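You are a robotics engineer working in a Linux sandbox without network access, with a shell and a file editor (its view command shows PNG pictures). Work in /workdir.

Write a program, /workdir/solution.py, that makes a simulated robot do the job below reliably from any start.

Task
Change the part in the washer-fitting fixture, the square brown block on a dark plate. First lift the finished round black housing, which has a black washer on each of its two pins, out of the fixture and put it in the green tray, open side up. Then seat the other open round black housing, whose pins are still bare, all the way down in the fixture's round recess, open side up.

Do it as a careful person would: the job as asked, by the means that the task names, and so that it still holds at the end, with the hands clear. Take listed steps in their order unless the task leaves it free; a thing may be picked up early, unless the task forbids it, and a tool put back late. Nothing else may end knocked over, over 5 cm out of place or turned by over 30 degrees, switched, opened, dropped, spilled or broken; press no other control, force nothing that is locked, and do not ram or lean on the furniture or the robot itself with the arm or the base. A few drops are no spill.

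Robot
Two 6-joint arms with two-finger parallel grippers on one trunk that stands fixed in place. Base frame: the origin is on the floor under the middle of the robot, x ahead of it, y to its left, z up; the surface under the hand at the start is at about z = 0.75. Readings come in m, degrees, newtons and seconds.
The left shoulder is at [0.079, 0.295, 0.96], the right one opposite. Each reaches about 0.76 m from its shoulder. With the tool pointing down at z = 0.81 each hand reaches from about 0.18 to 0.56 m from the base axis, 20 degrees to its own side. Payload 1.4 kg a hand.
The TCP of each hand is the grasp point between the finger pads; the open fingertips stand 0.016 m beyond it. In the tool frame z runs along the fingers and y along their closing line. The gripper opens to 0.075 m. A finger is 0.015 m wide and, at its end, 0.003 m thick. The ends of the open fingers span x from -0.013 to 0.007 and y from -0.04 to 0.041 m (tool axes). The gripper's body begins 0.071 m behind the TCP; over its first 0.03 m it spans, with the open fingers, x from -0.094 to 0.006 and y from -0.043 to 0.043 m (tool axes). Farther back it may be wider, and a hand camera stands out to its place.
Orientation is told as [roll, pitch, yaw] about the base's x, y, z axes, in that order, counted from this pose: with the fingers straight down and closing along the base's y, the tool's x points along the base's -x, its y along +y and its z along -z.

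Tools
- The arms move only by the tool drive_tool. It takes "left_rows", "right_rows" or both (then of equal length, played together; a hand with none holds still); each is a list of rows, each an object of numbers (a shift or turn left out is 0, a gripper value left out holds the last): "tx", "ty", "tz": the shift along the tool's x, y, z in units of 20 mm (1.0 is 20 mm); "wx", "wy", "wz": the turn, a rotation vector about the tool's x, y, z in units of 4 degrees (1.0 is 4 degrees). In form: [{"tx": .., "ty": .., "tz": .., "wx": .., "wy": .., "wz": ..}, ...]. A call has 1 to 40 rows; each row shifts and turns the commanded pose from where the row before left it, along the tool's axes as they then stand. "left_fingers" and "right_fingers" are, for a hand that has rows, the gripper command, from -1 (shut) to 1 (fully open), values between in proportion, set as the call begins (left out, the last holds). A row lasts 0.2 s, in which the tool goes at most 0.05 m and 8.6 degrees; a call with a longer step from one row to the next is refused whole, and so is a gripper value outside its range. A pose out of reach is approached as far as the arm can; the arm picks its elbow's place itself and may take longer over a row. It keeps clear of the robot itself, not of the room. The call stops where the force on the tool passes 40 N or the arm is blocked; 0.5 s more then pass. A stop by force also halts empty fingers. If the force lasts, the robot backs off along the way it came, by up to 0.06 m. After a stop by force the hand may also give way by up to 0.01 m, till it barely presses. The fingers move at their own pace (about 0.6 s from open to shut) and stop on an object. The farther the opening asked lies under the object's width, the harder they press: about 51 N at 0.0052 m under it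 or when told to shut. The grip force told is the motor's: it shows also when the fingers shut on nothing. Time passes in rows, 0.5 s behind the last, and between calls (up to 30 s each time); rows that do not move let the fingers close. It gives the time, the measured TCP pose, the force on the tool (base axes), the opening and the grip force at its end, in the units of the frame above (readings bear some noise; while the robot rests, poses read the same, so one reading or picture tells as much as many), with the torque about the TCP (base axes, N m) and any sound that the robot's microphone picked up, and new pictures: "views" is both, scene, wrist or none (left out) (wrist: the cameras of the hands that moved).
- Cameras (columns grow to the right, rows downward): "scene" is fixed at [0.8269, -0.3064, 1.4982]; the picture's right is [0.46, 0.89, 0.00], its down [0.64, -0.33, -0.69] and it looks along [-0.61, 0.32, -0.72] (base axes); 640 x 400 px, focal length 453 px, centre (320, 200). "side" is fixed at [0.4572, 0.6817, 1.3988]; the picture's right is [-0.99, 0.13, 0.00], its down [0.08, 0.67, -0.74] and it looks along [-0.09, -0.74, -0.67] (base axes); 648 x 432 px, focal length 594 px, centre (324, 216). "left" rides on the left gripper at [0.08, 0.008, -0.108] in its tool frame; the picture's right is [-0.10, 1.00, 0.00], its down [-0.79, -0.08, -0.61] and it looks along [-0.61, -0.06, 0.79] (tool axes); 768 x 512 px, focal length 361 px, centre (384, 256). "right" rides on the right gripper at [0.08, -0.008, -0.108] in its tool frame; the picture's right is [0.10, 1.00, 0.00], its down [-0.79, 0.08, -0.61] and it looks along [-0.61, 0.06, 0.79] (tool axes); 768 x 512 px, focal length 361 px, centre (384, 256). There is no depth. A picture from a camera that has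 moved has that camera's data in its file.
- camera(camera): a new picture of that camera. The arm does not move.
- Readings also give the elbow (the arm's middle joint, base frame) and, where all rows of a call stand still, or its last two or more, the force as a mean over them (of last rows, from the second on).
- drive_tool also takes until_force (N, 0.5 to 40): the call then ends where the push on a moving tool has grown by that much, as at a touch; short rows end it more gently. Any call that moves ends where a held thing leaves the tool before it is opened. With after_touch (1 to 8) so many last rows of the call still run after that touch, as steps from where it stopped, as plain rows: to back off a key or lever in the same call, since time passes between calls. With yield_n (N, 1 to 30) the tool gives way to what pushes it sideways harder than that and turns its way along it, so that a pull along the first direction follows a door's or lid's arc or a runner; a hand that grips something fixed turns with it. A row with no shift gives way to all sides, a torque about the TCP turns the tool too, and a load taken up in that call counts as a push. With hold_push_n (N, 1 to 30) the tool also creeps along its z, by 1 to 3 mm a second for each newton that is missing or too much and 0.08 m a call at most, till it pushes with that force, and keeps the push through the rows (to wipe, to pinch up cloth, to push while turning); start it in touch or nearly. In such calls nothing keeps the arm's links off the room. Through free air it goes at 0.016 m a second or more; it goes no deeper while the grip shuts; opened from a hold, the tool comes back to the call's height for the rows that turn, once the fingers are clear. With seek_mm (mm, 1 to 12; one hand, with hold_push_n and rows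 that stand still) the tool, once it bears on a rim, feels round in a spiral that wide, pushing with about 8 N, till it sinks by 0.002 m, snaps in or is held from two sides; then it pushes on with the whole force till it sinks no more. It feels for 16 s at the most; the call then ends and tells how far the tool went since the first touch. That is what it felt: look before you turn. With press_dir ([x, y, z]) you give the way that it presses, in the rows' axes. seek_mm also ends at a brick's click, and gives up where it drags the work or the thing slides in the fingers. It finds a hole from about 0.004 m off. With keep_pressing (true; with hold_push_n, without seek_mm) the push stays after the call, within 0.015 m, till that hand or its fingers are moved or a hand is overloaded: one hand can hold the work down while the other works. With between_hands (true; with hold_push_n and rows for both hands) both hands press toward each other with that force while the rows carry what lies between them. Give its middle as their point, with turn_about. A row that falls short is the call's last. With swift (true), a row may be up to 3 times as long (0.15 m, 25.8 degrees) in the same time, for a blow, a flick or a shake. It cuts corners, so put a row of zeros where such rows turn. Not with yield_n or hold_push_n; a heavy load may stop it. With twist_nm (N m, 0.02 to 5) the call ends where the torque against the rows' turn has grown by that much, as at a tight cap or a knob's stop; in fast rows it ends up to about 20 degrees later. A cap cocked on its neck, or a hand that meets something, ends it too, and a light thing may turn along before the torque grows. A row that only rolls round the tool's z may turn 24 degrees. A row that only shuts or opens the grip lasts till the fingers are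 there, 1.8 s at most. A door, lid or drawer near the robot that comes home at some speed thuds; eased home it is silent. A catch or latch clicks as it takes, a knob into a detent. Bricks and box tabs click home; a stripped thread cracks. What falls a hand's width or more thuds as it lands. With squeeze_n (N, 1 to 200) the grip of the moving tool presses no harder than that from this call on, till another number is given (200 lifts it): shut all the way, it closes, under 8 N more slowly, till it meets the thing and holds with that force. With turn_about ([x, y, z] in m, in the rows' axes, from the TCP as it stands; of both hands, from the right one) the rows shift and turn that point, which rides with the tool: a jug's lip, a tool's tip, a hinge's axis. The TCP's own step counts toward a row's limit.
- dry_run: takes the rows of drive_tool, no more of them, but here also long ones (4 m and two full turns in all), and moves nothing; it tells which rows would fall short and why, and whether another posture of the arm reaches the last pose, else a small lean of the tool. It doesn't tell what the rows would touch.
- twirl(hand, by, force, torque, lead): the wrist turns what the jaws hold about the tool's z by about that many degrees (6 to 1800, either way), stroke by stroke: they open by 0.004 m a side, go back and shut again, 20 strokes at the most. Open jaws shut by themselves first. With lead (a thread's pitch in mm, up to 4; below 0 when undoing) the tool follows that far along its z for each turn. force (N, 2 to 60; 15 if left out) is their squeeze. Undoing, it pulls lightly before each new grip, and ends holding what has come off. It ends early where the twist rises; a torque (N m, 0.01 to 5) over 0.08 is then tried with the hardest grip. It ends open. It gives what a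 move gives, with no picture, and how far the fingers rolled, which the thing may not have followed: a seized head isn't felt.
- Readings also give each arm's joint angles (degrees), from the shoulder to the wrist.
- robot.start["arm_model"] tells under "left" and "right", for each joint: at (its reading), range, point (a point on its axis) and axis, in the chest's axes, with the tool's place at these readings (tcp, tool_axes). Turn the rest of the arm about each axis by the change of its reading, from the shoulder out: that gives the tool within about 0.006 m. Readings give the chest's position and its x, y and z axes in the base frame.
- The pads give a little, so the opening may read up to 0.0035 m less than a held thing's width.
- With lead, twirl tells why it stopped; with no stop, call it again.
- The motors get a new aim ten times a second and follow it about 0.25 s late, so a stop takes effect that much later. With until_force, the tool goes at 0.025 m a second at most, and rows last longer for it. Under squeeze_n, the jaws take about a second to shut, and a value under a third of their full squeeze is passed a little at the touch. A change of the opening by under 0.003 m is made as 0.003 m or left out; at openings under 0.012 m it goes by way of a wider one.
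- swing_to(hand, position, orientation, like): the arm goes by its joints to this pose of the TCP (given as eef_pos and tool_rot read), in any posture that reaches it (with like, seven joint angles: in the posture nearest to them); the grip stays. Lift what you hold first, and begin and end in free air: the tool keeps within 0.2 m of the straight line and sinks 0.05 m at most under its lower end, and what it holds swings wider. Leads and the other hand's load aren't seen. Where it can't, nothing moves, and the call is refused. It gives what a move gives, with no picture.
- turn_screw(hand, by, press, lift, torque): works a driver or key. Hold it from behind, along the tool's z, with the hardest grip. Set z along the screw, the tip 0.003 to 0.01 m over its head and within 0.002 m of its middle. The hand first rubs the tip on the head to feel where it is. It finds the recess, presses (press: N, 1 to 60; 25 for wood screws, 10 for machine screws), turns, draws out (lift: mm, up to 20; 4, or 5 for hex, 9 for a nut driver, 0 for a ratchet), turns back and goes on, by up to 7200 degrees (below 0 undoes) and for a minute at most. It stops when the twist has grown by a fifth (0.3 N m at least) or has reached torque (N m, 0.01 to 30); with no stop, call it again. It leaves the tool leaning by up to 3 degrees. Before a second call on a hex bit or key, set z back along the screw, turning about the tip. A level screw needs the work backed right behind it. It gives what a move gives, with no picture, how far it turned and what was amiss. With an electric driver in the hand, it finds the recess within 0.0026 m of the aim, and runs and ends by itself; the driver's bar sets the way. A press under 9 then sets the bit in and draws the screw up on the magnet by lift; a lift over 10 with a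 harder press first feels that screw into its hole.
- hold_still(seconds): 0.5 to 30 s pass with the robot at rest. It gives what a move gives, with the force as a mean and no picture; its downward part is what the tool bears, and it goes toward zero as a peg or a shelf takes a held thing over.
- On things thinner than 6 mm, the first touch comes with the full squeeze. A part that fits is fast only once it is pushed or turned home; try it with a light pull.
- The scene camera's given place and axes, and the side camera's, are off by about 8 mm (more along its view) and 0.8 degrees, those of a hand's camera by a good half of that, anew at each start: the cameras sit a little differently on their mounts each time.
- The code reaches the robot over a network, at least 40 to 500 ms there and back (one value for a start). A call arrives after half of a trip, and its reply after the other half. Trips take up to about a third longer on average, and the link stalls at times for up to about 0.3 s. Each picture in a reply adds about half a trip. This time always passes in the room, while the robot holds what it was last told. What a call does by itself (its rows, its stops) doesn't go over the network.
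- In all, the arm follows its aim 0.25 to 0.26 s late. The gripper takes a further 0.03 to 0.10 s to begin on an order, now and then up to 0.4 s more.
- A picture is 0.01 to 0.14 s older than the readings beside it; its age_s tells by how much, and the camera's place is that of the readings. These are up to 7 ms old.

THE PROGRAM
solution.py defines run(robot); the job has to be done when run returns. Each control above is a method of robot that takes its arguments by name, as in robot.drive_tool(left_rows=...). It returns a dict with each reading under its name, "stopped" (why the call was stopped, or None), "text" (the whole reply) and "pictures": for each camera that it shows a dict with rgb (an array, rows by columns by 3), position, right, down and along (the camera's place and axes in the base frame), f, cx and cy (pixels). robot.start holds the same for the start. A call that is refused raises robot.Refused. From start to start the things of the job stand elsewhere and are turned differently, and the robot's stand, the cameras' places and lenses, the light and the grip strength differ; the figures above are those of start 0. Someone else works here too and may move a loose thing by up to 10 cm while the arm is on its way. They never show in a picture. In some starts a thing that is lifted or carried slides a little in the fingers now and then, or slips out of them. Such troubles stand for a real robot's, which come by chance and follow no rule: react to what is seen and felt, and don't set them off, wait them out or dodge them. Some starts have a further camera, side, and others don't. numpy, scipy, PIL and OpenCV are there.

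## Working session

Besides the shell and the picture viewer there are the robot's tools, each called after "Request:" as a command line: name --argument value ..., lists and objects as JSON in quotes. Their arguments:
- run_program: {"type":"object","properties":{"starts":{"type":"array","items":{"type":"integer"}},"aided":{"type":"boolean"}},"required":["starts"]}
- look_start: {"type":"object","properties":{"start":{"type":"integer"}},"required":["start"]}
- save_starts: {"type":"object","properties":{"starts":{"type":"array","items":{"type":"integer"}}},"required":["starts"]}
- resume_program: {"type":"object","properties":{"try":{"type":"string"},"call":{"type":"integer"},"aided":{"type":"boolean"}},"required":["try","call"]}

Start 0 reads:
t: 0.0
left_eef_pos: [0.3292, 0.2168, 0.9679]
left_tool_rot: [0.8, 0.2, -0.1]
left_force: [-0.6, -0.2, 0.3]
left_torque: [0.01, 0.04, 0.05]
left_grip_width: 0.075
left_grasp_force: 0.0
left_joint angles: [15.2, 11.7, 0.0, 94.5, 74.3, 90.7, 15.2]
left_elbow: [0.131, 0.2811, 1.2192]
right_eef_pos: [0.2665, -0.0599, 1.0122]
right_tool_rot: [0.0, -0.2, 0.0]
right_force: [-0.8, -0.5, 0.4]
right_torque: [-0.01, 0.01, 0.02]
right_grip_width: 0.075
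right_grasp_force: 0.0
right_joint angles: [43.9, 17.1, 0.0, 77.4, 85.3, 90.2, 43.8]
right_elbow: [0.13, -0.232, 1.212]
chest position: [-0.0001, 0.0001, 0.9601]
chest axes: [[1.0, -0.0002, 0.0], [0.0002, 1.0, 0.0], [0.0, 0.0, 1.0]]
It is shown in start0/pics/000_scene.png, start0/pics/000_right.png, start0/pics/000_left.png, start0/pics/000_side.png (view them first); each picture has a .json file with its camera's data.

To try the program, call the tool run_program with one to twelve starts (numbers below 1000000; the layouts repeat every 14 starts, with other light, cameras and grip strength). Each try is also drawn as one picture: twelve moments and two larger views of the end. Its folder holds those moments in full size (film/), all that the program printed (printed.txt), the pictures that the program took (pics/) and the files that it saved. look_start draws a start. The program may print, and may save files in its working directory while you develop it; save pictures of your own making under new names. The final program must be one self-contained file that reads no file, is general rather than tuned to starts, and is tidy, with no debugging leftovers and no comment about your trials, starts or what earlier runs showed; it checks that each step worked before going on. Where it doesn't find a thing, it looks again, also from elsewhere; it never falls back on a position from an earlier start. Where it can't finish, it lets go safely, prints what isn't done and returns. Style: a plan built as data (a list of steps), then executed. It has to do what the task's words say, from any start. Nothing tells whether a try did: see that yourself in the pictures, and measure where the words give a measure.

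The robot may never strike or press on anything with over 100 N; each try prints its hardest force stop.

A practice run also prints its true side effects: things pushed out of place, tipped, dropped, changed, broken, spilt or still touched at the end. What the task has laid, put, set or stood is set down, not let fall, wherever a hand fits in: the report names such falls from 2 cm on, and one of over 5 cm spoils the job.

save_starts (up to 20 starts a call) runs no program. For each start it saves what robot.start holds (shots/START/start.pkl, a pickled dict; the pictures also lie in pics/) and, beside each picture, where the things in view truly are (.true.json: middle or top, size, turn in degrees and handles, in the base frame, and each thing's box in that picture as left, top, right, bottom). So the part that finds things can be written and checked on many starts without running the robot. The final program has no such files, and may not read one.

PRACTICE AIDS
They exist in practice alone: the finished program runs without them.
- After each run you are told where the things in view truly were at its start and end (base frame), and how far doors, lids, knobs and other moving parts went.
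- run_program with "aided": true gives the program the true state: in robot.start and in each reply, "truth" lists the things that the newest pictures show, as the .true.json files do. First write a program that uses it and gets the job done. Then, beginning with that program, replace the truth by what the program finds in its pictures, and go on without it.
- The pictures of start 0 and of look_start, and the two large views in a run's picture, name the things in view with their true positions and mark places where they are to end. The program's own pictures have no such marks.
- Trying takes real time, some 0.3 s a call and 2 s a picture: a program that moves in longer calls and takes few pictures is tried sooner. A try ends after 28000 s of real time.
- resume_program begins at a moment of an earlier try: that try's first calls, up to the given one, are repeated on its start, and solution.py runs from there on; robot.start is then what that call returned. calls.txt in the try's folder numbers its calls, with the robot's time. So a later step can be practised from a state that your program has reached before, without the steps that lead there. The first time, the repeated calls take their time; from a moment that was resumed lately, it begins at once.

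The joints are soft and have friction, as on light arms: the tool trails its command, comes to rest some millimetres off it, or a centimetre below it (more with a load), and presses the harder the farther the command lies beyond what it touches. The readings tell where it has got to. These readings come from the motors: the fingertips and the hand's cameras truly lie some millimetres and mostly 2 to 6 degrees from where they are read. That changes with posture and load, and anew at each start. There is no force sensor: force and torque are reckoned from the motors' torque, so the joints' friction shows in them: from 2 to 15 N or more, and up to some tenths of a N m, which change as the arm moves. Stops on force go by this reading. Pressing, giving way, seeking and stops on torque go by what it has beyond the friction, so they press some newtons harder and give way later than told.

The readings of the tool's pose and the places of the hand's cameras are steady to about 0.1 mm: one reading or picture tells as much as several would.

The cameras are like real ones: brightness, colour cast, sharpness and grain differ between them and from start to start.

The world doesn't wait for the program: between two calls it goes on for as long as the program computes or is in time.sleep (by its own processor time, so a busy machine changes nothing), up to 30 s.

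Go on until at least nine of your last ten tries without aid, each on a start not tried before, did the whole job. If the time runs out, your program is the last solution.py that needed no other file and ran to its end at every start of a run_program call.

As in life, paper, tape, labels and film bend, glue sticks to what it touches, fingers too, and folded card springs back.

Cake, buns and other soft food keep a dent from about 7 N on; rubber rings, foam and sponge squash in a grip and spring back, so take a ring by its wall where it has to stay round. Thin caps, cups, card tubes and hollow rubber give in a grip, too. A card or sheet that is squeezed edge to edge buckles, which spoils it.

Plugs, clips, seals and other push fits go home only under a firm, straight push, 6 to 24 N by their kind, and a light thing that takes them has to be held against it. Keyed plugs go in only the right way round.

```bash
cd /workdir; ls -laR . | head -60; cat start0/pics/*.json; nproc; python3 -V; pip list 2>/dev/null
```

```text
.:
total 16
drwxr-xr-x  4 agent agent 4096 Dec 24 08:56 .
drwxr-xr-x 22 root  root  4096 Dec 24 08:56 ..
drwxr-xr-x  2 agent agent 4096 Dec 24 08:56 pics
drwxr-xr-x  3 agent agent 4096 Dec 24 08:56 start0

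./pics:
total 8
drwxr-xr-x 2 agent agent 4096 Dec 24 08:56 .
drwxr-xr-x 4 agent agent 4096 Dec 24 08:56 ..

./start0:
total 12
drwxr-xr-x 3 agent agent 4096 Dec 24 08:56 .
drwxr-xr-x 4 agent agent 4096 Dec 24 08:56 ..
drwxr-xr-x 2 agent agent 4096 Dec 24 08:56 pics

./start0/pics:
total 1900
drwxr-xr-x 2 agent agent   4096 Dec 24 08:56 .
drwxr-xr-x 3 agent agent   4096 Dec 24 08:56 ..
-rw-r--r-- 1 agent agent    199 Jan  1  1970 000_left.json
-rw-r--r-- 1 agent agent 583809 Jan  1  1970 000_left.png
-rw-r--r-- 1 agent agent    199 Jan  1  1970 000_right.json
-rw-r--r-- 1 agent agent 565420 Jan  1  1970 000_right.png
-rw-r--r-- 1 agent agent    198 Jan  1  1970 000_scene.json
-rw-r--r-- 1 agent agent 331931 Jan  1  1970 000_scene.png
-rw-r--r-- 1 agent agent    196 Jan  1  1970 000_side.json
-rw-r--r-- 1 agent agent 427624 Jan  1  1970 000_side.png
{"position": [0.2493, 0.2229, 1.0779], "right": [0.0974, 0.9952, 0.0135], "down": [0.7905, -0.0855, 0.6065], "along": [0.6047, -0.0485, -0.7949], "f": 360.9, "cx": 384.0, "cy": 256.0, "age_s": 0.093}{"position": [0.1844, -0.068, 1.1197], "right": [-0.0995, 0.9951, -0.0002], "down": [0.7852, 0.0786, 0.6142], "along": [0.6113, 0.0609, -0.7891], "f": 360.9, "cx": 384.0, "cy": 256.0, "age_s": 0.082}{"position": [0.8269, -0.3064, 1.4982], "right": [0.4622, 0.8868, 0.0], "down": [0.6397, -0.3335, -0.6925], "along": [-0.6141, 0.3201, -0.7214], "f": 453.4, "cx": 320.0, "cy": 200.0, "age_s": 0.072}{"position": [0.4572, 0.6817, 1.3988], "right": [-0.9921, 0.1252, 0.0], "down": [0.084, 0.666, -0.7412], "along": [-0.0928, -0.7354, -0.6712], "f": 593.5, "cx": 324.0, "cy": 216.0, "age_s": 0.082}2
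Python 3.13.15
```

View /workdir/start0/pics/000_scene.png

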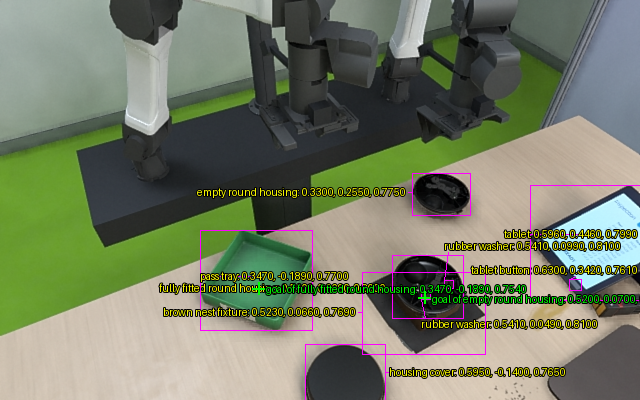

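View /workdir/start0/pics/000_right.png

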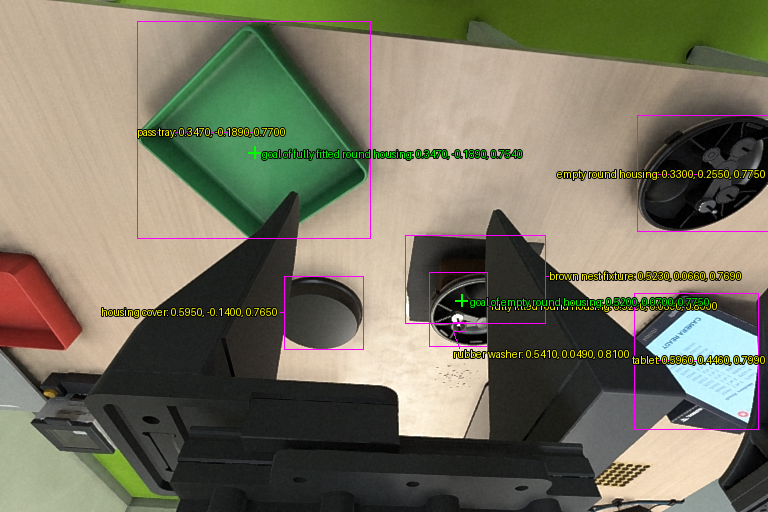

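View /workdir/start0/pics/000_left.png

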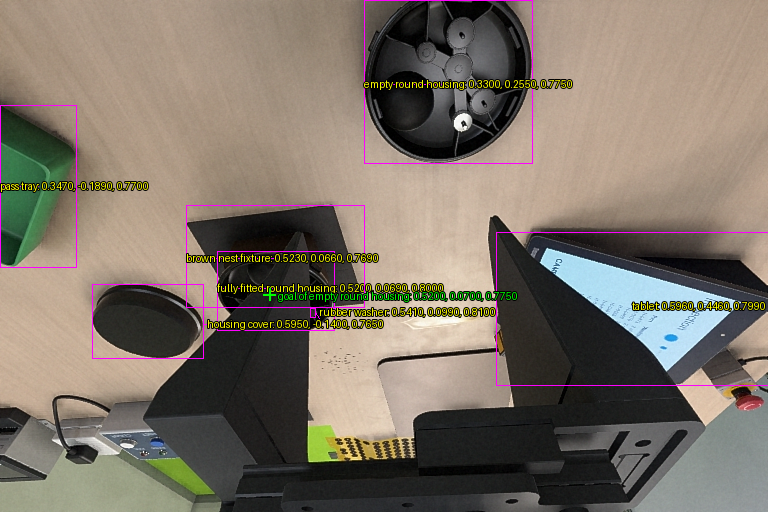

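View /workdir/start0/pics/000_side.png

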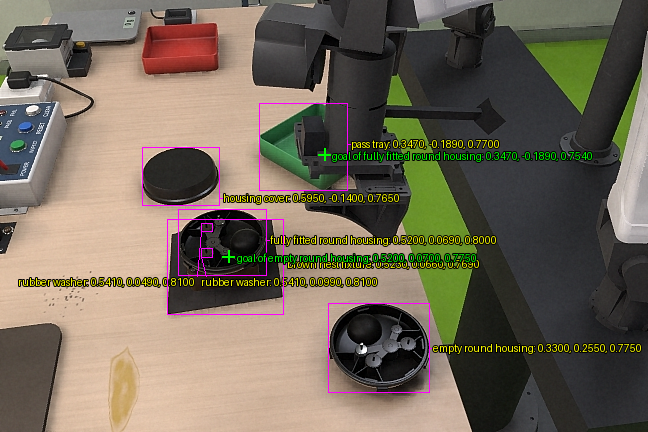

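Request:
save_starts --starts '[0,1,2,3,4,5,6,7,8,9,10,11,12,13,14,15,16,17,18,19]'

```text
shots/0: start.pkl, pics/000_scene.true.json, pics/000_right.true.json, pics/000_left.true.json, pics/000_side.true.json
shots/1: start.pkl, pics/000_scene.true.json, pics/000_right.true.json, pics/000_left.true.json, pics/000_side.true.json
shots/2: start.pkl, pics/000_scene.true.json, pics/000_right.true.json, pics/000_left.true.json, pics/000_side.true.json
shots/3: start.pkl, pics/000_scene.true.json, pics/000_right.true.json, pics/000_left.true.json, pics/000_side.true.json
shots/4: start.pkl, pics/000_scene.true.json, pics/000_right.true.json, pics/000_left.true.json, pics/000_side.true.json
shots/5: start.pkl, pics/000_scene.true.json, pics/000_right.true.json, pics/000_left.true.json, pics/000_side.true.json
shots/6: start.pkl, pics/000_scene.true.json, pics/000_right.true.json, pics/000_left.true.json, pics/000_side.true.json
shots/7: start.pkl, pics/000_scene.true.json, pics/000_right.true.json, pics/000_left.true.json, pics/000_side.true.json
shots/8: start.pkl, pics/000_scene.true.json, pics/000_right.true.json, pics/000_left.true.json, pics/000_side.true.json
shots/9: start.pkl, pics/000_scene.true.json, pics/000_right.true.json, pics/000_left.true.json, pics/000_side.true.json
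shots/10: start.pkl, pics/000_scene.true.json, pics/000_right.true.json, pics/000_left.true.json, pics/000_side.true.json
shots/11: start.pkl, pics/000_scene.true.json, pics/000_right.true.json, pics/000_left.true.json, pics/000_side.true.json
shots/12: start.pkl, pics/000_scene.true.json, pics/000_right.true.json, pics/000_left.true.json, pics/000_side.true.json
shots/13: start.pkl, pics/000_scene.true.json, pics/000_right.true.json, pics/000_left.true.json, pics/000_side.true.json
shots/14: start.pkl, pics/000_scene.true.json, pics/000_right.true.json, pics/000_left.true.json, pics/000_side.true.json
shots/15: start.pkl, pics/000_scene.true.json, pics/000_right.true.json, pics/000_left.true.json, pics/000_side.true.json
shots/16: start.pkl, pics/000_scene.true.json, pics/000_right.true.json, pics/000_left.true.json, pics/000_side.true.json
shots/17: start.pkl, pics/000_scene.true.json, pics/000_right.true.json, pics/000_left.true.json, pics/000_side.true.json
shots/18: start.pkl, pics/000_scene.true.json, pics/000_right.true.json, pics/000_left.true.json, pics/000_side.true.json
shots/19: start.pkl, pics/000_scene.true.json, pics/000_right.true.json, pics/000_left.true.json, pics/000_side.true.json
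```

```bash
cd /workdir; ls shots/0 shots/0/pics; cat shots/0/pics/000_scene.true.json; echo; python3 -c "
import pickle
d=pickle.load(open('shots/0/start.pkl','rb'))
for k,v in d.items():
    if k=='pictures':
        for c,p in v.items(): print(c,{a:(b if a!='rgb' else b.shape) for a,b in p.items()})
    else: print(k,repr(v))
"; python3 -c "import cv2, scipy, numpy; print(cv2.__version__, scipy.__version__, numpy.__version__)"; python3 -c "import matplotlib; print(matplotlib.__version__)"; python3 -c "import torch"; free -g
```

```text
shots/0:
pics
start.pkl

shots/0/pics:
000_left.json
000_left.png
000_left.true.json
000_right.json
000_right.png
000_right.true.json
000_scene.json
000_scene.png
000_scene.true.json
000_side.json
000_side.png
000_side.true.json
{"time_s": 0.0, "things": [{"name": "fully fitted round housing", "centre": [0.52, 0.069, 0.8], "size": [0.124, 0.123, 0.05], "yaw": -90.0, "tilt": 0, "foot_top_z": [0.775, 0.825], "box": [392, 255, 463, 318]}, {"name": "pass tray", "top": [0.347, -0.189, 0.754], "size": [0.152, 0.152], "yaw": 40.0}, {"name": "empty round housing", "centre": [0.33, 0.255, 0.775], "size": [0.124, 0.123, 0.05], "yaw": 21.0, "tilt": 0, "foot_top_z": [0.75, 0.799], "box": [412, 173, 470, 215]}, {"name": "brown nest", "top": [0.52, 0.07, 0.775], "size": [0.079, 0.079], "yaw": -90.0}, {"name": "rubber washer", "centre": [0.541, 0.099, 0.81], "size": [0.016, 0.016, 0.001], "yaw": -90.0, "tilt": 0, "foot_top_z": [0.81, 0.811], "box": [444, 280, 453, 288]}, {"name": "pass tray", "centre": [0.347, -0.189, 0.77], "size": [0.16, 0.16, 0.04], "yaw": 40.0, "tilt": 0, "foot_top_z": [0.75, 0.79], "box": [200, 230, 312, 330]}, {"name": "rubber washer", "centre": [0.541, 0.049, 0.81], "size": [0.016, 0.016, 0.001], "yaw": -90.0, "tilt": 0, "foot_top_z":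 [0.81, 0.811], "box": [421, 291, 430, 299]}, {"name": "brown nest fixture", "centre": [0.523, 0.066, 0.769], "size": [0.172, 0.162, 0.037], "yaw": -90.0, "tilt": 0, "foot_top_z": [0.75, 0.787], "box": [362, 272, 485, 354]}, {"name": "tablet button", "centre": [0.63, 0.342, 0.761], "handles": [[0.63, 0.341, 0.762]], "moves": "slides", "axis": [0.06, 0.39, -0.92], "now": -0.0, "shut_open": [0.0, 0.001], "box": [569, 279, 581, 290]}, {"name": "tablet", "centre": [0.596, 0.446, 0.799], "size": [0.16, 0.228, 0.008], "yaw": -9.0, "tilt": 23, "foot_top_z": [0.75, 0.848], "box": [530, 185, 640, 300]}, {"name": "housing cover", "centre": [0.595, -0.14, 0.765], "size": [0.129, 0.129, 0.029], "yaw": -90.0, "tilt": 0, "foot_top_z": [0.75, 0.779], "box": [305, 344, 385, 400]}]}
stopped None
text 't: 0.0\nleft_eef_pos: [0.3292, 0.2168, 0.9679]\nleft_tool_rot: [0.8, 0.2, -0.1]\nleft_force: [-0.6, -0.2, 0.3]\nleft_torque: [0.01, 0.04, 0.05]\nleft_grip_width: 0.075\nleft_grasp_force: 0.0\nleft_joint angles: [15.2, 11.7, 0.0, 94.5, 74.3, 90.7, 15.2]\nleft_elbow: [0.131, 0.2811, 1.2192]\nright_eef_pos: [0.2665, -0.0599, 1.0122]\nright_tool_rot: [0.0, -0.2, 0.0]\nright_force: [-0.8, -0.5, 0.4]\nright_torque: [-0.01, 0.01, 0.02]\nright_grip_width: 0.075\nright_grasp_force: 0.0\nright_joint angles: [43.9, 17.1, 0.0, 77.4, 85.3, 90.2, 43.8]\nright_elbow: [0.13, -0.232, 1.212]\nchest position: [-0.0001, 0.0001, 0.9601]\nchest axes: [[1.0, -0.0002, 0.0], [0.0002, 1.0, 0.0], [0.0, 0.0, 1.0]]'
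t 0.0
left_eef_pos [0.3292, 0.2168, 0.9679]
left_tool_rot [0.8, 0.2, -0.1]
left_force [-0.6, -0.2, 0.3]
left_torque [0.01, 0.04, 0.05]
left_grip_width 0.075
left_grasp_force 0.0
left_joint angles [15.2, 11.7, 0.0, 94.5, 74.3, 90.7, 15.2]
left_elbow [0.131, 0.2811, 1.2192]
right_eef_pos [0.2665, -0.0599, 1.0122]
right_tool_rot [0.0, -0.2, 0.0]
right_force [-0.8, -0.5, 0.4]
right_torque [-0.01, 0.01, 0.02]
right_grip_width 0.075
right_grasp_force 0.0
right_joint angles [43.9, 17.1, 0.0, 77.4, 85.3, 90.2, 43.8]
right_elbow [0.13, -0.232, 1.212]
chest position [-0.0001, 0.0001, 0.9601]
chest axes [[1.0, -0.0002, 0.0], [0.0002, 1.0, 0.0], [0.0, 0.0, 1.0]]
scene {'position': array([ 0.8269, -0.3064,  1.4982]), 'right': array([0.4622, 0.8868, 0.    ]), 'down': array([ 0.6397, -0.3335, -0.6925]), 'along': array([-0.6141,  0.3201, -0.7214]), 'f': 453.4, 'cx': 320.0, 'cy': 200.0, 'age_s': 0.072, 'rgb': (400, 640, 3)}
right {'position': array([ 0.1844, -0.068 ,  1.1197]), 'right': array([-9.950e-02,  9.951e-01, -2.000e-04]), 'down': array([0.7852, 0.0786, 0.6142]), 'along': array([ 0.6113,  0.0609, -0.7891]), 'f': 360.9, 'cx': 384.0, 'cy': 256.0, 'age_s': 0.082, 'rgb': (512, 768, 3)}
left {'position': array([0.2493, 0.2229, 1.0779]), 'right': array([0.0974, 0.9952, 0.0135]), 'down': array([ 0.7905, -0.0855,  0.6065]), 'along': array([ 0.6047, -0.0485, -0.7949]), 'f': 360.9, 'cx': 384.0, 'cy': 256.0, 'age_s': 0.093, 'rgb': (512, 768, 3)}
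side {'position': array([0.4572, 0.6817, 1.3988]), 'right': array([-0.9921,  0.1252,  0.    ]), 'down': array([ 0.084 ,  0.666 , -0.7412]), 'along': array([-0.0928, -0.7354, -0.6712]), 'f': 593.5, 'cx': 324.0, 'cy': 216.0, 'age_s': 0.082, 'rgb': (432, 648, 3)}
arm_model {'left': {'at': [15.24, 11.69, 0.0, 94.45, 74.3, 90.71, 15.17], 'range': [[-148.0, 173.0], [-88.0, 118.0], [0.0, 0.0], [2.0, 175.0], [-88.0, 88.0], [2.0, 178.0], [-118.0, 118.0]], 'point': [[0.06, 0.3, -0.0409], [0.0793, 0.2947, 0.0], [0.0793, 0.2947, 0.0], [0.1309, 0.2807, 0.2585], [0.3741, 0.2144, 0.248], [0.4116, 0.2042, 0.1737], [0.3734, 0.2151, 0.1387]], 'axis': [[0.0, 0.0, -1.0], [0.2629, 0.9648, 0.0], [0.0, 0.0, 0.0], [0.2629, 0.9648, 0.0], [0.2629, 0.9648, 0.0], [0.9648, -0.2628, -0.0078], [0.0043, -0.014, 0.9999]], 'slides': [False, False, False, False, False, False, False], 'tcp': [0.3288, 0.217, 0.0079], 'tool_axes': [[-1.0, 0.0012, 0.0043], [0.0012, 0.9999, 0.014], [-0.0043, 0.014, -0.9999]]}, 'right': {'at': [43.89, 17.11, 0.0, 77.42, 85.33, 90.19, 43.85], 'range': [[-148.0, 173.0], [-88.0, 118.0], [0.0, 0.0], [2.0, 175.0], [-88.0, 88.0], [2.0, 178.0], [-118.0, 118.0]], 'point': [[0.06, -0.3, -0.0409], [0.0744, -0.2861, 0.0], [0.0744, -0.2861, 0.0], [0.1304, -0.2323, 0.2523], [0.3098, -0.0597, 0.2928], [0.3384, -0.0322, 0.2189], [0.3101, -0.0596, 0.1835]], 'axis': [[0.0, 0.0, 1.0], [-0.6933, 0.7207, 0.0], [0.0, 0.0, 0.0], [-0.6933, 0.7207, 0.0], [-0.6933, 0.7207, 0.0], [-0.7207, -0.6933, -0.0026], [0.0042, -0.0006, -1.0]], 'slides': [False, False, False, False, False, False, False], 'tcp': [0.2666, -0.0597, 0.0523], 'tool_axes': [[-1.0, -0.0008, -0.0042], [-0.0008, 1.0, -0.0006], [0.0042, -0.0006, -1.0]]}}
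4.12.0 1.16.1 2.3.5
               total        used        free      shared  buff/cache   available
Mem:               3           0           3           0           0           3
Swap:              0           0           0Traceback (most recent call last):
  File "<string>", line 1, in <module>
    import matplotlib; print(matplotlib.__version__)
    ^^^^^^^^^^^^^^^^^
ModuleNotFoundError: No module named 'matplotlib'
Traceback (most recent call last):
  File "<string>", line 1, in <module>
    import torch
ModuleNotFoundError: No module named 'torch'
```

```bash
cd /workdir; cat > tr.py <<'E'
import json,glob
def truth(s):
    T={}
    for f in glob.glob(f'shots/{s}/pics/*.true.json'):
        d=json.load(open(f))
        for t in (d if isinstance(d,list) else d['things']):
            T.setdefault((t['name'],tuple(t.get('middle',t.get('top')))),t)
    return list(T.values())
if __name__=='__main__':
  for s in range(15):
    print('--',s)
    for t in sorted(truth(s),key=lambda t:t['name']):
        print('  ',{k:v for k,v in t.items() if k!='box'})
E
python3 tr.py | cut -c1-200 | head -40
```

```text
-- 0Traceback (most recent call last):
  File "/workdir/tr.py", line 12, in <module>
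    for t in sorted(truth(s),key=lambda t:t['name']):
                    ~~~~~^^^
  File "/workdir/tr.py", line 7, in truth
    T.setdefault((t['name'],tuple(t.get('middle',t.get('top')))),t)
                            ~~~~~^^^^^^^^^^^^^^^^^^^^^^^^^^^^^^
TypeError: 'NoneType' object is not iterable
```

```bash
cd /workdir; sed -i "s/'middle'/'centre'/" tr.py; python3 - <<'E'
from tr import *
import pickle
for s in range(20):
    d=pickle.load(open(f'shots/{s}/start.pkl','rb'))
    print('--',s,d['left_eef_pos'],d['right_eef_pos'],d['chest position'],list(d['pictures']), d['pictures']['scene']['position'], d['pictures']['side']['position'])
    if s>15: continue
    for t in sorted(truth(s),key=lambda t:t['name']):
        if 'washer' in t['name'] or 'button' in t['name'] or (t['name']=='pass tray' and 'top' in t): continue
        print('  ',t['name'][:14],t.get('centre',t.get('top')),t.get('size'),t.get('yaw'),t.get('foot_top_z',''))
E
```

```text
-- 0 [0.3292, 0.2168, 0.9679] [0.2665, -0.0599, 1.0122] [-0.0001, 0.0001, 0.9601] ['scene', 'right', 'left', 'side'] [ 0.8269 -0.3064  1.4982] [0.4572 0.6817 1.3988]
   brown nest [0.52, 0.07, 0.775] [0.079, 0.079] -90.0 
   brown nest fix [0.523, 0.066, 0.769] [0.172, 0.162, 0.037] -90.0 [0.75, 0.787]
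   empty round ho [0.33, 0.255, 0.775] [0.124, 0.123, 0.05] 21.0 [0.75, 0.799]
   fully fitted r [0.52, 0.069, 0.8] [0.124, 0.123, 0.05] -90.0 [0.775, 0.825]
   housing cover [0.595, -0.14, 0.765] [0.129, 0.129, 0.029] -90.0 [0.75, 0.779]
   pass tray [0.347, -0.189, 0.77] [0.16, 0.16, 0.04] 40.0 [0.75, 0.79]
   tablet [0.596, 0.446, 0.799] [0.16, 0.228, 0.008] -9.0 [0.75, 0.848]
-- 1 [0.3321, 0.2098, 0.9925] [0.3204, -0.098, 0.9675] [0.0001, -0.0, 0.96] ['scene', 'right', 'left', 'side'] [ 1.0986 -0.0192  1.4408] [0.7198 0.6294 1.5025]
   brown nest [0.57, 0.07, 0.775] [0.079, 0.079] -90.0 
   brown nest fix [0.573, 0.066, 0.769] [0.172, 0.162, 0.037] -90.0 [0.75, 0.787]
   empty round ho [0.426, 0.338, 0.775] [0.124, 0.123, 0.05] -73.0 [0.75, 0.799]
   fully fitted r [0.57, 0.069, 0.8] [0.124, 0.123, 0.05] -90.0 [0.775, 0.825]
   housing cover [0.645, -0.14, 0.765] [0.129, 0.129, 0.029] -90.0 [0.75, 0.779]
   pass tray [0.462, -0.191, 0.77] [0.16, 0.16, 0.04] -25.0 [0.75, 0.79]
   tablet [0.646, 0.446, 0.799] [0.16, 0.228, 0.008] -9.0 [0.75, 0.848]
-- 2 [0.2651, 0.0612, 1.0051] [0.3599, -0.2408, 0.9665] [-0.0, -0.0, 0.9599] ['scene', 'right', 'left', 'side'] [ 1.0045 -0.1056  1.4841] [ 0.9914 -0.7646  1.7285]
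   brown nest [0.52, -0.03, 0.775] [0.079, 0.079] -90.0 
   brown nest fix [0.523, -0.034, 0.769] [0.172, 0.162, 0.037] -90.0 [0.75, 0.787]
   empty round ho [0.317, 0.182, 0.775] [0.124, 0.123, 0.05] -90.0 [0.75, 0.799]
   fully fitted r [0.52, -0.031, 0.8] [0.124, 0.123, 0.05] -90.0 [0.775, 0.825]
   housing cover [0.595, -0.24, 0.765] [0.129, 0.129, 0.029] -90.0 [0.75, 0.779]
   pass tray [0.395, -0.389, 0.77] [0.16, 0.16, 0.04] 96.0 [0.75, 0.79]
-- 3 [0.2562, 0.0916, 1.0245] [0.3001, -0.1433, 0.9962] [-0.0001, -0.0002, 0.9599] ['scene', 'right', 'left', 'side'] [ 0.9277 -0.1419  1.4888] [0.759  0.5951 1.8281]
   brown nest [0.52, -0.03, 0.775] [0.079, 0.079] -90.0 
   brown nest fix [0.523, -0.034, 0.769] [0.172, 0.162, 0.037] -90.0 [0.75, 0.787]
   empty round ho [0.354, 0.228, 0.775] [0.124, 0.123, 0.05] 88.0 [0.75, 0.799]
   fully fitted r [0.52, -0.031, 0.8] [0.124, 0.123, 0.05] -90.0 [0.775, 0.825]
   housing cover [0.595, -0.24, 0.765] [0.129, 0.129, 0.029] -90.0 [0.75, 0.779]
   pass tray [0.356, -0.247, 0.77] [0.16, 0.16, 0.04] 75.0 [0.75, 0.79]
-- 4 [0.3112, 0.1234, 0.9669] [0.2593, -0.0805, 1.0001] [-0.0001, 0.0, 0.9599] ['scene', 'right', 'left', 'side'] [ 1.019  -0.0211  1.4191] [ 1.2512 -0.9415  1.853 ]
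   brown nest [0.52, 0.02, 0.775] [0.079, 0.079] -90.0 
   brown nest fix [0.523, 0.016, 0.769] [0.172, 0.162, 0.037] -90.0 [0.75, 0.787]
   empty round ho [0.348, 0.244, 0.775] [0.124, 0.123, 0.05] 122.0 [0.75, 0.799]
   fully fitted r [0.52, 0.019, 0.8] [0.124, 0.123, 0.05] -90.0 [0.775, 0.825]
   housing cover [0.595, -0.19, 0.765] [0.129, 0.129, 0.029] -90.0 [0.75, 0.779]
   pass tray [0.325, -0.268, 0.77] [0.16, 0.16, 0.04] 36.0 [0.75, 0.79]
   tablet [0.596, 0.396, 0.799] [0.16, 0.228, 0.008] -9.0 [0.75, 0.848]
-- 5 [0.2977, 0.1504, 1.0208] [0.3101, -0.122, 0.9671] [0.0001, -0.0001, 0.96] ['scene', 'right', 'left', 'side'] [ 1.057  -0.0778  1.7914] [0.5862 0.4584 1.5244]
   brown nest [0.52, -0.03, 0.775] [0.079, 0.079] -90.0 
   brown nest fix [0.523, -0.034, 0.769] [0.172, 0.162, 0.037] -90.0 [0.75, 0.787]
   empty round ho [0.341, 0.212, 0.775] [0.124, 0.123, 0.05] 52.0 [0.75, 0.799]
   fully fitted r [0.52, -0.031, 0.8] [0.124, 0.123, 0.05] -90.0 [0.775, 0.825]
   housing cover [0.595, -0.24, 0.765] [0.129, 0.129, 0.029] -90.0 [0.75, 0.779]
   pass tray [0.332, -0.168, 0.77] [0.16, 0.16, 0.04] 10.0 [0.75, 0.79]
   tablet [0.596, 0.346, 0.799] [0.16, 0.228, 0.008] -9.0 [0.75, 0.848]
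-- 6 [0.3481, 0.1895, 0.9674] [0.3186, -0.1039, 0.9672] [0.0002, 0.0001, 0.96] ['scene', 'right', 'left', 'side'] [ 0.8676 -0.1538  1.617 ] [0.7294 0.4849 1.5452]
   brown nest [0.52, 0.02, 0.775] [0.079, 0.079] -90.0 
   brown nest fix [0.523, 0.016, 0.769] [0.172, 0.162, 0.037] -90.0 [0.75, 0.787]
   empty round ho [0.356, 0.314, 0.775] [0.124, 0.123, 0.05] 0.0 [0.75, 0.799]
   fully fitted r [0.52, 0.019, 0.8] [0.124, 0.123, 0.05] -90.0 [0.775, 0.825]
   housing cover [0.595, -0.19, 0.765] [0.129, 0.129, 0.029] -90.0 [0.75, 0.779]
   pass tray [0.364, -0.289, 0.77] [0.16, 0.16, 0.04] -112.0 [0.75, 0.79]
   tablet [0.596, 0.396, 0.799] [0.16, 0.228, 0.008] -9.0 [0.75, 0.848]
-- 7 [0.3078, 0.1253, 0.9998] [0.2608, -0.0748, 0.9879] [0.0002, 0.0, 0.96] ['scene', 'right', 'left', 'side'] [ 1.0816 -0.0535  1.8692] [ 0.6852 -0.4143  1.5967]
   brown nest [0.52, 0.02, 0.775] [0.079, 0.079] -90.0 
   brown nest fix [0.523, 0.016, 0.769] [0.172, 0.162, 0.037] -90.0 [0.75, 0.787]
   empty round ho [0.326, 0.286, 0.775] [0.124, 0.123, 0.05] -88.0 [0.75, 0.799]
   fully fitted r [0.52, 0.019, 0.8] [0.124, 0.123, 0.05] -90.0 [0.775, 0.825]
   housing cover [0.595, -0.19, 0.765] [0.129, 0.129, 0.029] -90.0 [0.75, 0.779]
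   pass tray [0.318, -0.275, 0.77] [0.16, 0.16, 0.04] -148.0 [0.75, 0.79]
   tablet [0.596, 0.396, 0.799] [0.16, 0.228, 0.008] -9.0 [0.75, 0.848]
-- 8 [0.2644, 0.0647, 0.9666] [0.3356, -0.2077, 0.9667] [0.0, -0.0, 0.9601] ['scene', 'right', 'left', 'side'] [ 1.0616 -0.1167  1.3552] [0.6594 0.5893 1.3548]
   brown nest [0.52, -0.03, 0.775] [0.079, 0.079] -90.0 
   brown nest fix [0.523, -0.034, 0.769] [0.172, 0.162, 0.037] -90.0 [0.75, 0.787]
   empty round ho [0.345, 0.208, 0.775] [0.124, 0.123, 0.05] -155.0 [0.75, 0.799]
   fully fitted r [0.52, -0.031, 0.8] [0.124, 0.123, 0.05] -90.0 [0.775, 0.825]
   housing cover [0.595, -0.24, 0.765] [0.129, 0.129, 0.029] -90.0 [0.75, 0.779]
   pass tray [0.334, -0.331, 0.77] [0.16, 0.16, 0.04] 99.0 [0.75, 0.79]
-- 9 [0.3012, 0.1433, 0.9952] [0.3161, -0.1045, 0.9671] [0.0001, -0.0001, 0.9602] ['scene', 'right', 'left', 'side'] [0.9319 0.0566 1.5742] [0.5601 0.5202 1.574 ]
   brown nest [0.57, 0.02, 0.775] [0.079, 0.079] -90.0 
   brown nest fix [0.573, 0.016, 0.769] [0.172, 0.162, 0.037] -90.0 [0.75, 0.787]
   empty round ho [0.437, 0.262, 0.775] [0.124, 0.123, 0.05] -120.0 [0.75, 0.799]
   fully fitted r [0.57, 0.019, 0.8] [0.124, 0.123, 0.05] -90.0 [0.775, 0.825]
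   housing cover [0.645, -0.19, 0.765] [0.129, 0.129, 0.029] -90.0 [0.75, 0.779]
   pass tray [0.418, -0.224, 0.77] [0.16, 0.16, 0.04] 155.0 [0.75, 0.79]
-- 10 [0.3059, 0.1307, 0.9674] [0.2648, -0.0687, 0.9671] [0.0001, -0.0002, 0.9601] ['scene', 'right', 'left', 'side'] [ 0.839  -0.3781  1.526 ] [ 0.9452 -1.018   2.0351]
   brown nest [0.47, 0.07, 0.775] [0.079, 0.079] -90.0 
   brown nest fix [0.473, 0.066, 0.769] [0.172, 0.162, 0.037] -90.0 [0.75, 0.787]
   empty round ho [0.345, 0.288, 0.775] [0.124, 0.123, 0.05] 140.0 [0.75, 0.799]
   fully fitted r [0.47, 0.069, 0.8] [0.124, 0.123, 0.05] -90.0 [0.775, 0.825]
   housing cover [0.545, -0.14, 0.765] [0.129, 0.129, 0.029] -90.0 [0.75, 0.779]
   pass tray [0.351, -0.271, 0.77] [0.16, 0.16, 0.04] 144.0 [0.75, 0.79]
   tablet [0.546, 0.446, 0.799] [0.16, 0.228, 0.008] -9.0 [0.75, 0.848]
-- 11 [0.3165, 0.1033, 0.9676] [0.3293, -0.2168, 1.0002] [-0.0001, -0.0, 0.9601] ['scene', 'right', 'left', 'side'] [ 0.7867 -0.1153  1.5989] [0.1417 0.5885 1.8858]
   brown nest [0.52, -0.03, 0.775] [0.079, 0.079] -90.0 
   brown nest fix [0.523, -0.034, 0.769] [0.172, 0.162, 0.037] -90.0 [0.75, 0.787]
   empty round ho [0.353, 0.184, 0.775] [0.124, 0.123, 0.05] 117.0 [0.75, 0.799]
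   fully fitted r [0.52, -0.031, 0.8] [0.124, 0.123, 0.05] -90.0 [0.775, 0.825]
   housing cover [0.595, -0.24, 0.765] [0.129, 0.129, 0.029] -90.0 [0.75, 0.779]
   pass tray [0.308, -0.293, 0.77] [0.16, 0.16, 0.04] 101.0 [0.75, 0.79]
   tablet [0.596, 0.346, 0.799] [0.16, 0.228, 0.008] -9.0 [0.75, 0.848]
-- 12 [0.3025, 0.1438, 0.9675] [0.2679, -0.0533, 0.9665] [0.0001, 0.0002, 0.96] ['scene', 'right', 'left', 'side'] [ 0.9932 -0.2795  1.3095] [1.1086 0.7135 1.4743]
   brown nest [0.52, 0.07, 0.775] [0.079, 0.079] -90.0 
   brown nest fix [0.523, 0.066, 0.769] [0.172, 0.162, 0.037] -90.0 [0.75, 0.787]
   empty round ho [0.377, 0.255, 0.775] [0.124, 0.123, 0.05] 106.0 [0.75, 0.799]
   fully fitted r [0.52, 0.069, 0.8] [0.124, 0.123, 0.05] -90.0 [0.775, 0.825]
   housing cover [0.595, -0.14, 0.765] [0.129, 0.129, 0.029] -90.0 [0.75, 0.779]
   pass tray [0.363, -0.175, 0.77] [0.16, 0.16, 0.04] 156.0 [0.75, 0.79]
   tablet [0.596, 0.446, 0.799] [0.16, 0.228, 0.008] -9.0 [0.75, 0.848]
-- 13 [0.3021, 0.1396, 0.9674] [0.3203, -0.0948, 0.9669] [-0.0, 0.0, 0.9601] ['scene', 'right', 'left', 'side'] [ 1.3135 -0.0611  1.5046] [0.1247 0.7402 1.311 ]
   brown nest [0.52, 0.02, 0.775] [0.079, 0.079] -90.0 
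   brown nest fix [0.523, 0.016, 0.769] [0.172, 0.162, 0.037] -90.0 [0.75, 0.787]
   empty round ho [0.331, 0.273, 0.775] [0.124, 0.123, 0.05] 8.0 [0.75, 0.799]
   fully fitted r [0.52, 0.019, 0.8] [0.124, 0.123, 0.05] -90.0 [0.775, 0.825]
   housing cover [0.595, -0.19, 0.765] [0.129, 0.129, 0.029] -90.0 [0.75, 0.779]
   pass tray [0.302, -0.15, 0.77] [0.16, 0.16, 0.04] -177.0 [0.75, 0.79]
   tablet [0.596, 0.396, 0.799] [0.16, 0.228, 0.008] -9.0 [0.75, 0.848]
-- 14 [0.2979, 0.1502, 0.9668] [0.2574, -0.0865, 1.0159] [0.0, 0.0002, 0.9599] ['scene', 'right', 'left', 'side'] [ 0.7899 -0.1837  1.5804] [0.5237 0.4575 1.5974]
   brown nest [0.52, 0.07, 0.775] [0.079, 0.079] -90.0 
   brown nest fix [0.523, 0.066, 0.769] [0.172, 0.162, 0.037] -90.0 [0.75, 0.787]
   empty round ho [0.33, 0.255, 0.775] [0.124, 0.123, 0.05] 21.0 [0.75, 0.799]
   fully fitted r [0.52, 0.069, 0.8] [0.124, 0.123, 0.05] -90.0 [0.775, 0.825]
   housing cover [0.595, -0.14, 0.765] [0.129, 0.129, 0.029] -90.0 [0.75, 0.779]
   pass tray [0.347, -0.189, 0.77] [0.16, 0.16, 0.04] 40.0 [0.75, 0.79]
-- 15 [0.3337, 0.2107, 0.9667] [0.3185, -0.1003, 0.9677] [-0.0001, -0.0001, 0.96] ['scene', 'right', 'left', 'side'] [0.6854 0.5596 1.5802] [ 0.7555 -0.3898  1.5798]
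   brown nest [0.57, 0.07, 0.775] [0.079, 0.079] -90.0 
   brown nest fix [0.573, 0.066, 0.769] [0.172, 0.162, 0.037] -90.0 [0.75, 0.787]
   empty round ho [0.426, 0.338, 0.775] [0.124, 0.123, 0.05] -73.0 [0.75, 0.799]
   fully fitted r [0.57, 0.069, 0.8] [0.124, 0.123, 0.05] -90.0 [0.775, 0.825]
   housing cover [0.645, -0.14, 0.765] [0.129, 0.129, 0.029] -90.0 [0.75, 0.779]
   pass tray [0.462, -0.191, 0.77] [0.16, 0.16, 0.04] -25.0 [0.75, 0.79]
   tablet [0.646, 0.446, 0.799] [0.16, 0.228, 0.008] -9.0 [0.75, 0.848]
-- 16 [0.3145, 0.1165, 0.967] [0.2923, -0.1606, 1.0188] [0.0001, 0.0001, 0.9599] ['scene', 'right', 'left', 'side'] [ 0.0262 -1.0728  1.6345] [ 1.3628 -0.0195  1.5775]
-- 17 [0.2605, 0.0865, 1.0173] [0.307, -0.1233, 1.0036] [-0.0002, -0.0, 0.9601] ['scene', 'right', 'left', 'side'] [ 1.0024 -0.2875  1.3345] [0.8386 0.4848 1.3349]
-- 18 [0.3019, 0.1394, 0.967] [0.2972, -0.1513, 0.9666] [-0.0, -0.0001, 0.9599] ['scene', 'right', 'left', 'side'] [1.3079 0.0208 1.6156] [-0.0068 -0.9439  1.6155]
-- 19 [0.2961, 0.153, 0.9671] [0.3103, -0.1216, 0.9672] [-0.0002, -0.0001, 0.9599] ['scene', 'right', 'left', 'side'] [ 1.0412 -0.1756  1.7878] [0.6453 0.4235 1.5207]
```

```bash
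cd /workdir; cat > mont.py <<'E'
import cv2,sys,numpy as np
def mont(ims,cols,w,out):
    r=[]
    for im in ims:
        if isinstance(im,str): im=cv2.imread(im)
        r.append(cv2.resize(im,(w,int(im.shape[0]*w/im.shape[1])),interpolation=cv2.INTER_AREA if w<im.shape[1] else cv2.INTER_CUBIC))
    h=max(i.shape[0] for i in r)
    rows=(len(r)+cols-1)//cols
    M=np.zeros((rows*h,cols*w,3),np.uint8)
    for k,i in enumerate(r): M[k//cols*h:k//cols*h+i.shape[0],k%cols*w:k%cols*w+w]=i
    cv2.imwrite(out,M)
if __name__=='__main__':
    mont(sys.argv[4:],int(sys.argv[2]),int(sys.argv[3]),sys.argv[1])
E
mkdir -p v; python3 mont.py v/a.png 4 480 $(for s in $(seq 0 15); do echo shots/$s/pics/000_scene.png; done)
```

```text
(no output)
```

View /workdir/v/a.png

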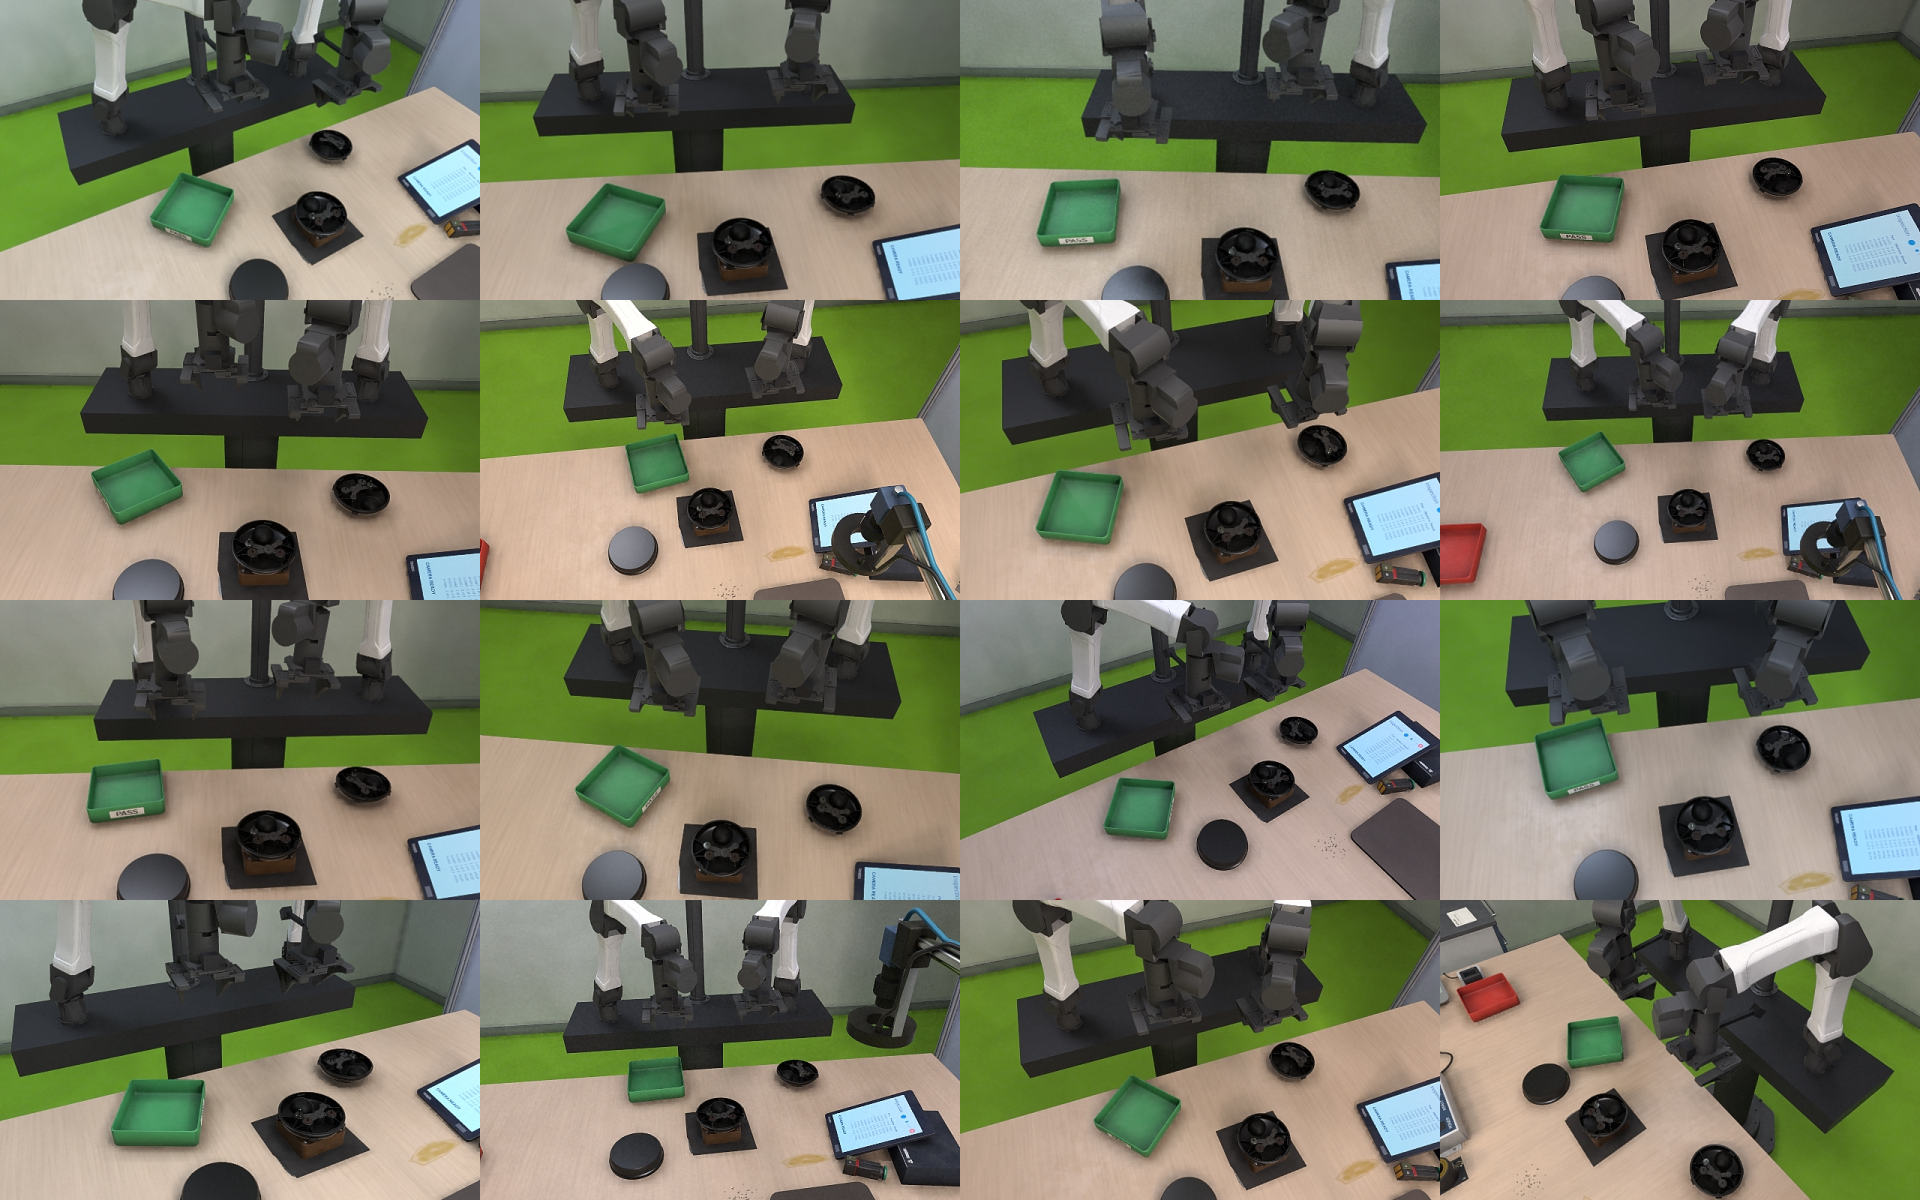

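```bash
cd /workdir; cat > crop.py <<'E'
import pickle,cv2,numpy as np
from tr import *
from mont import mont
def proj(c,P):
    d=np.asarray(P,float)-np.asarray(c['position']); z=d@np.asarray(c['along'])
    return np.stack([c['cx']+c['f']*(d@np.asarray(c['right']))/z,c['cy']+c['f']*(d@np.asarray(c['down']))/z],-1),z
def crop(c,P,r=0.09,g=0.6,n=400):
    (u,v),z=proj(c,P); k=r*c['f']/z
    M=np.array([[2*k/n,0,u-k],[0,2*k/n,v-k]])
    im=cv2.warpAffine(c['rgb'][...,::-1].copy(),M,(n,n),flags=cv2.INTER_CUBIC|cv2.WARP_INVERSE_MAP)
    return (255*(im/255.)**g).astype(np.uint8)
def load(s): return pickle.load(open(f'shots/{s}/start.pkl','rb'))
def TT(s): return {t['name']:t for t in truth(s) if not (t['name']=='pass tray' and 'top' in t)}
if __name__=='__main__':
    ims=[]
    for s in [0,1,3,6,8,10,12,13]:
        ims.append(crop(load(s)['pictures']['left'],TT(s)['empty round housing']['centre'],0.08,n=480))
    for s,c in [(12,'scene'),(8,'scene'),(13,'side'),(17,'side')]:
        ims.append(crop(load(s)['pictures'][c],TT(s)['fully fitted round housing']['centre'],0.11,n=480))
    mont(ims,4,480,'v/a.png')
E
python3 crop.py
```

```text
(no output)
```

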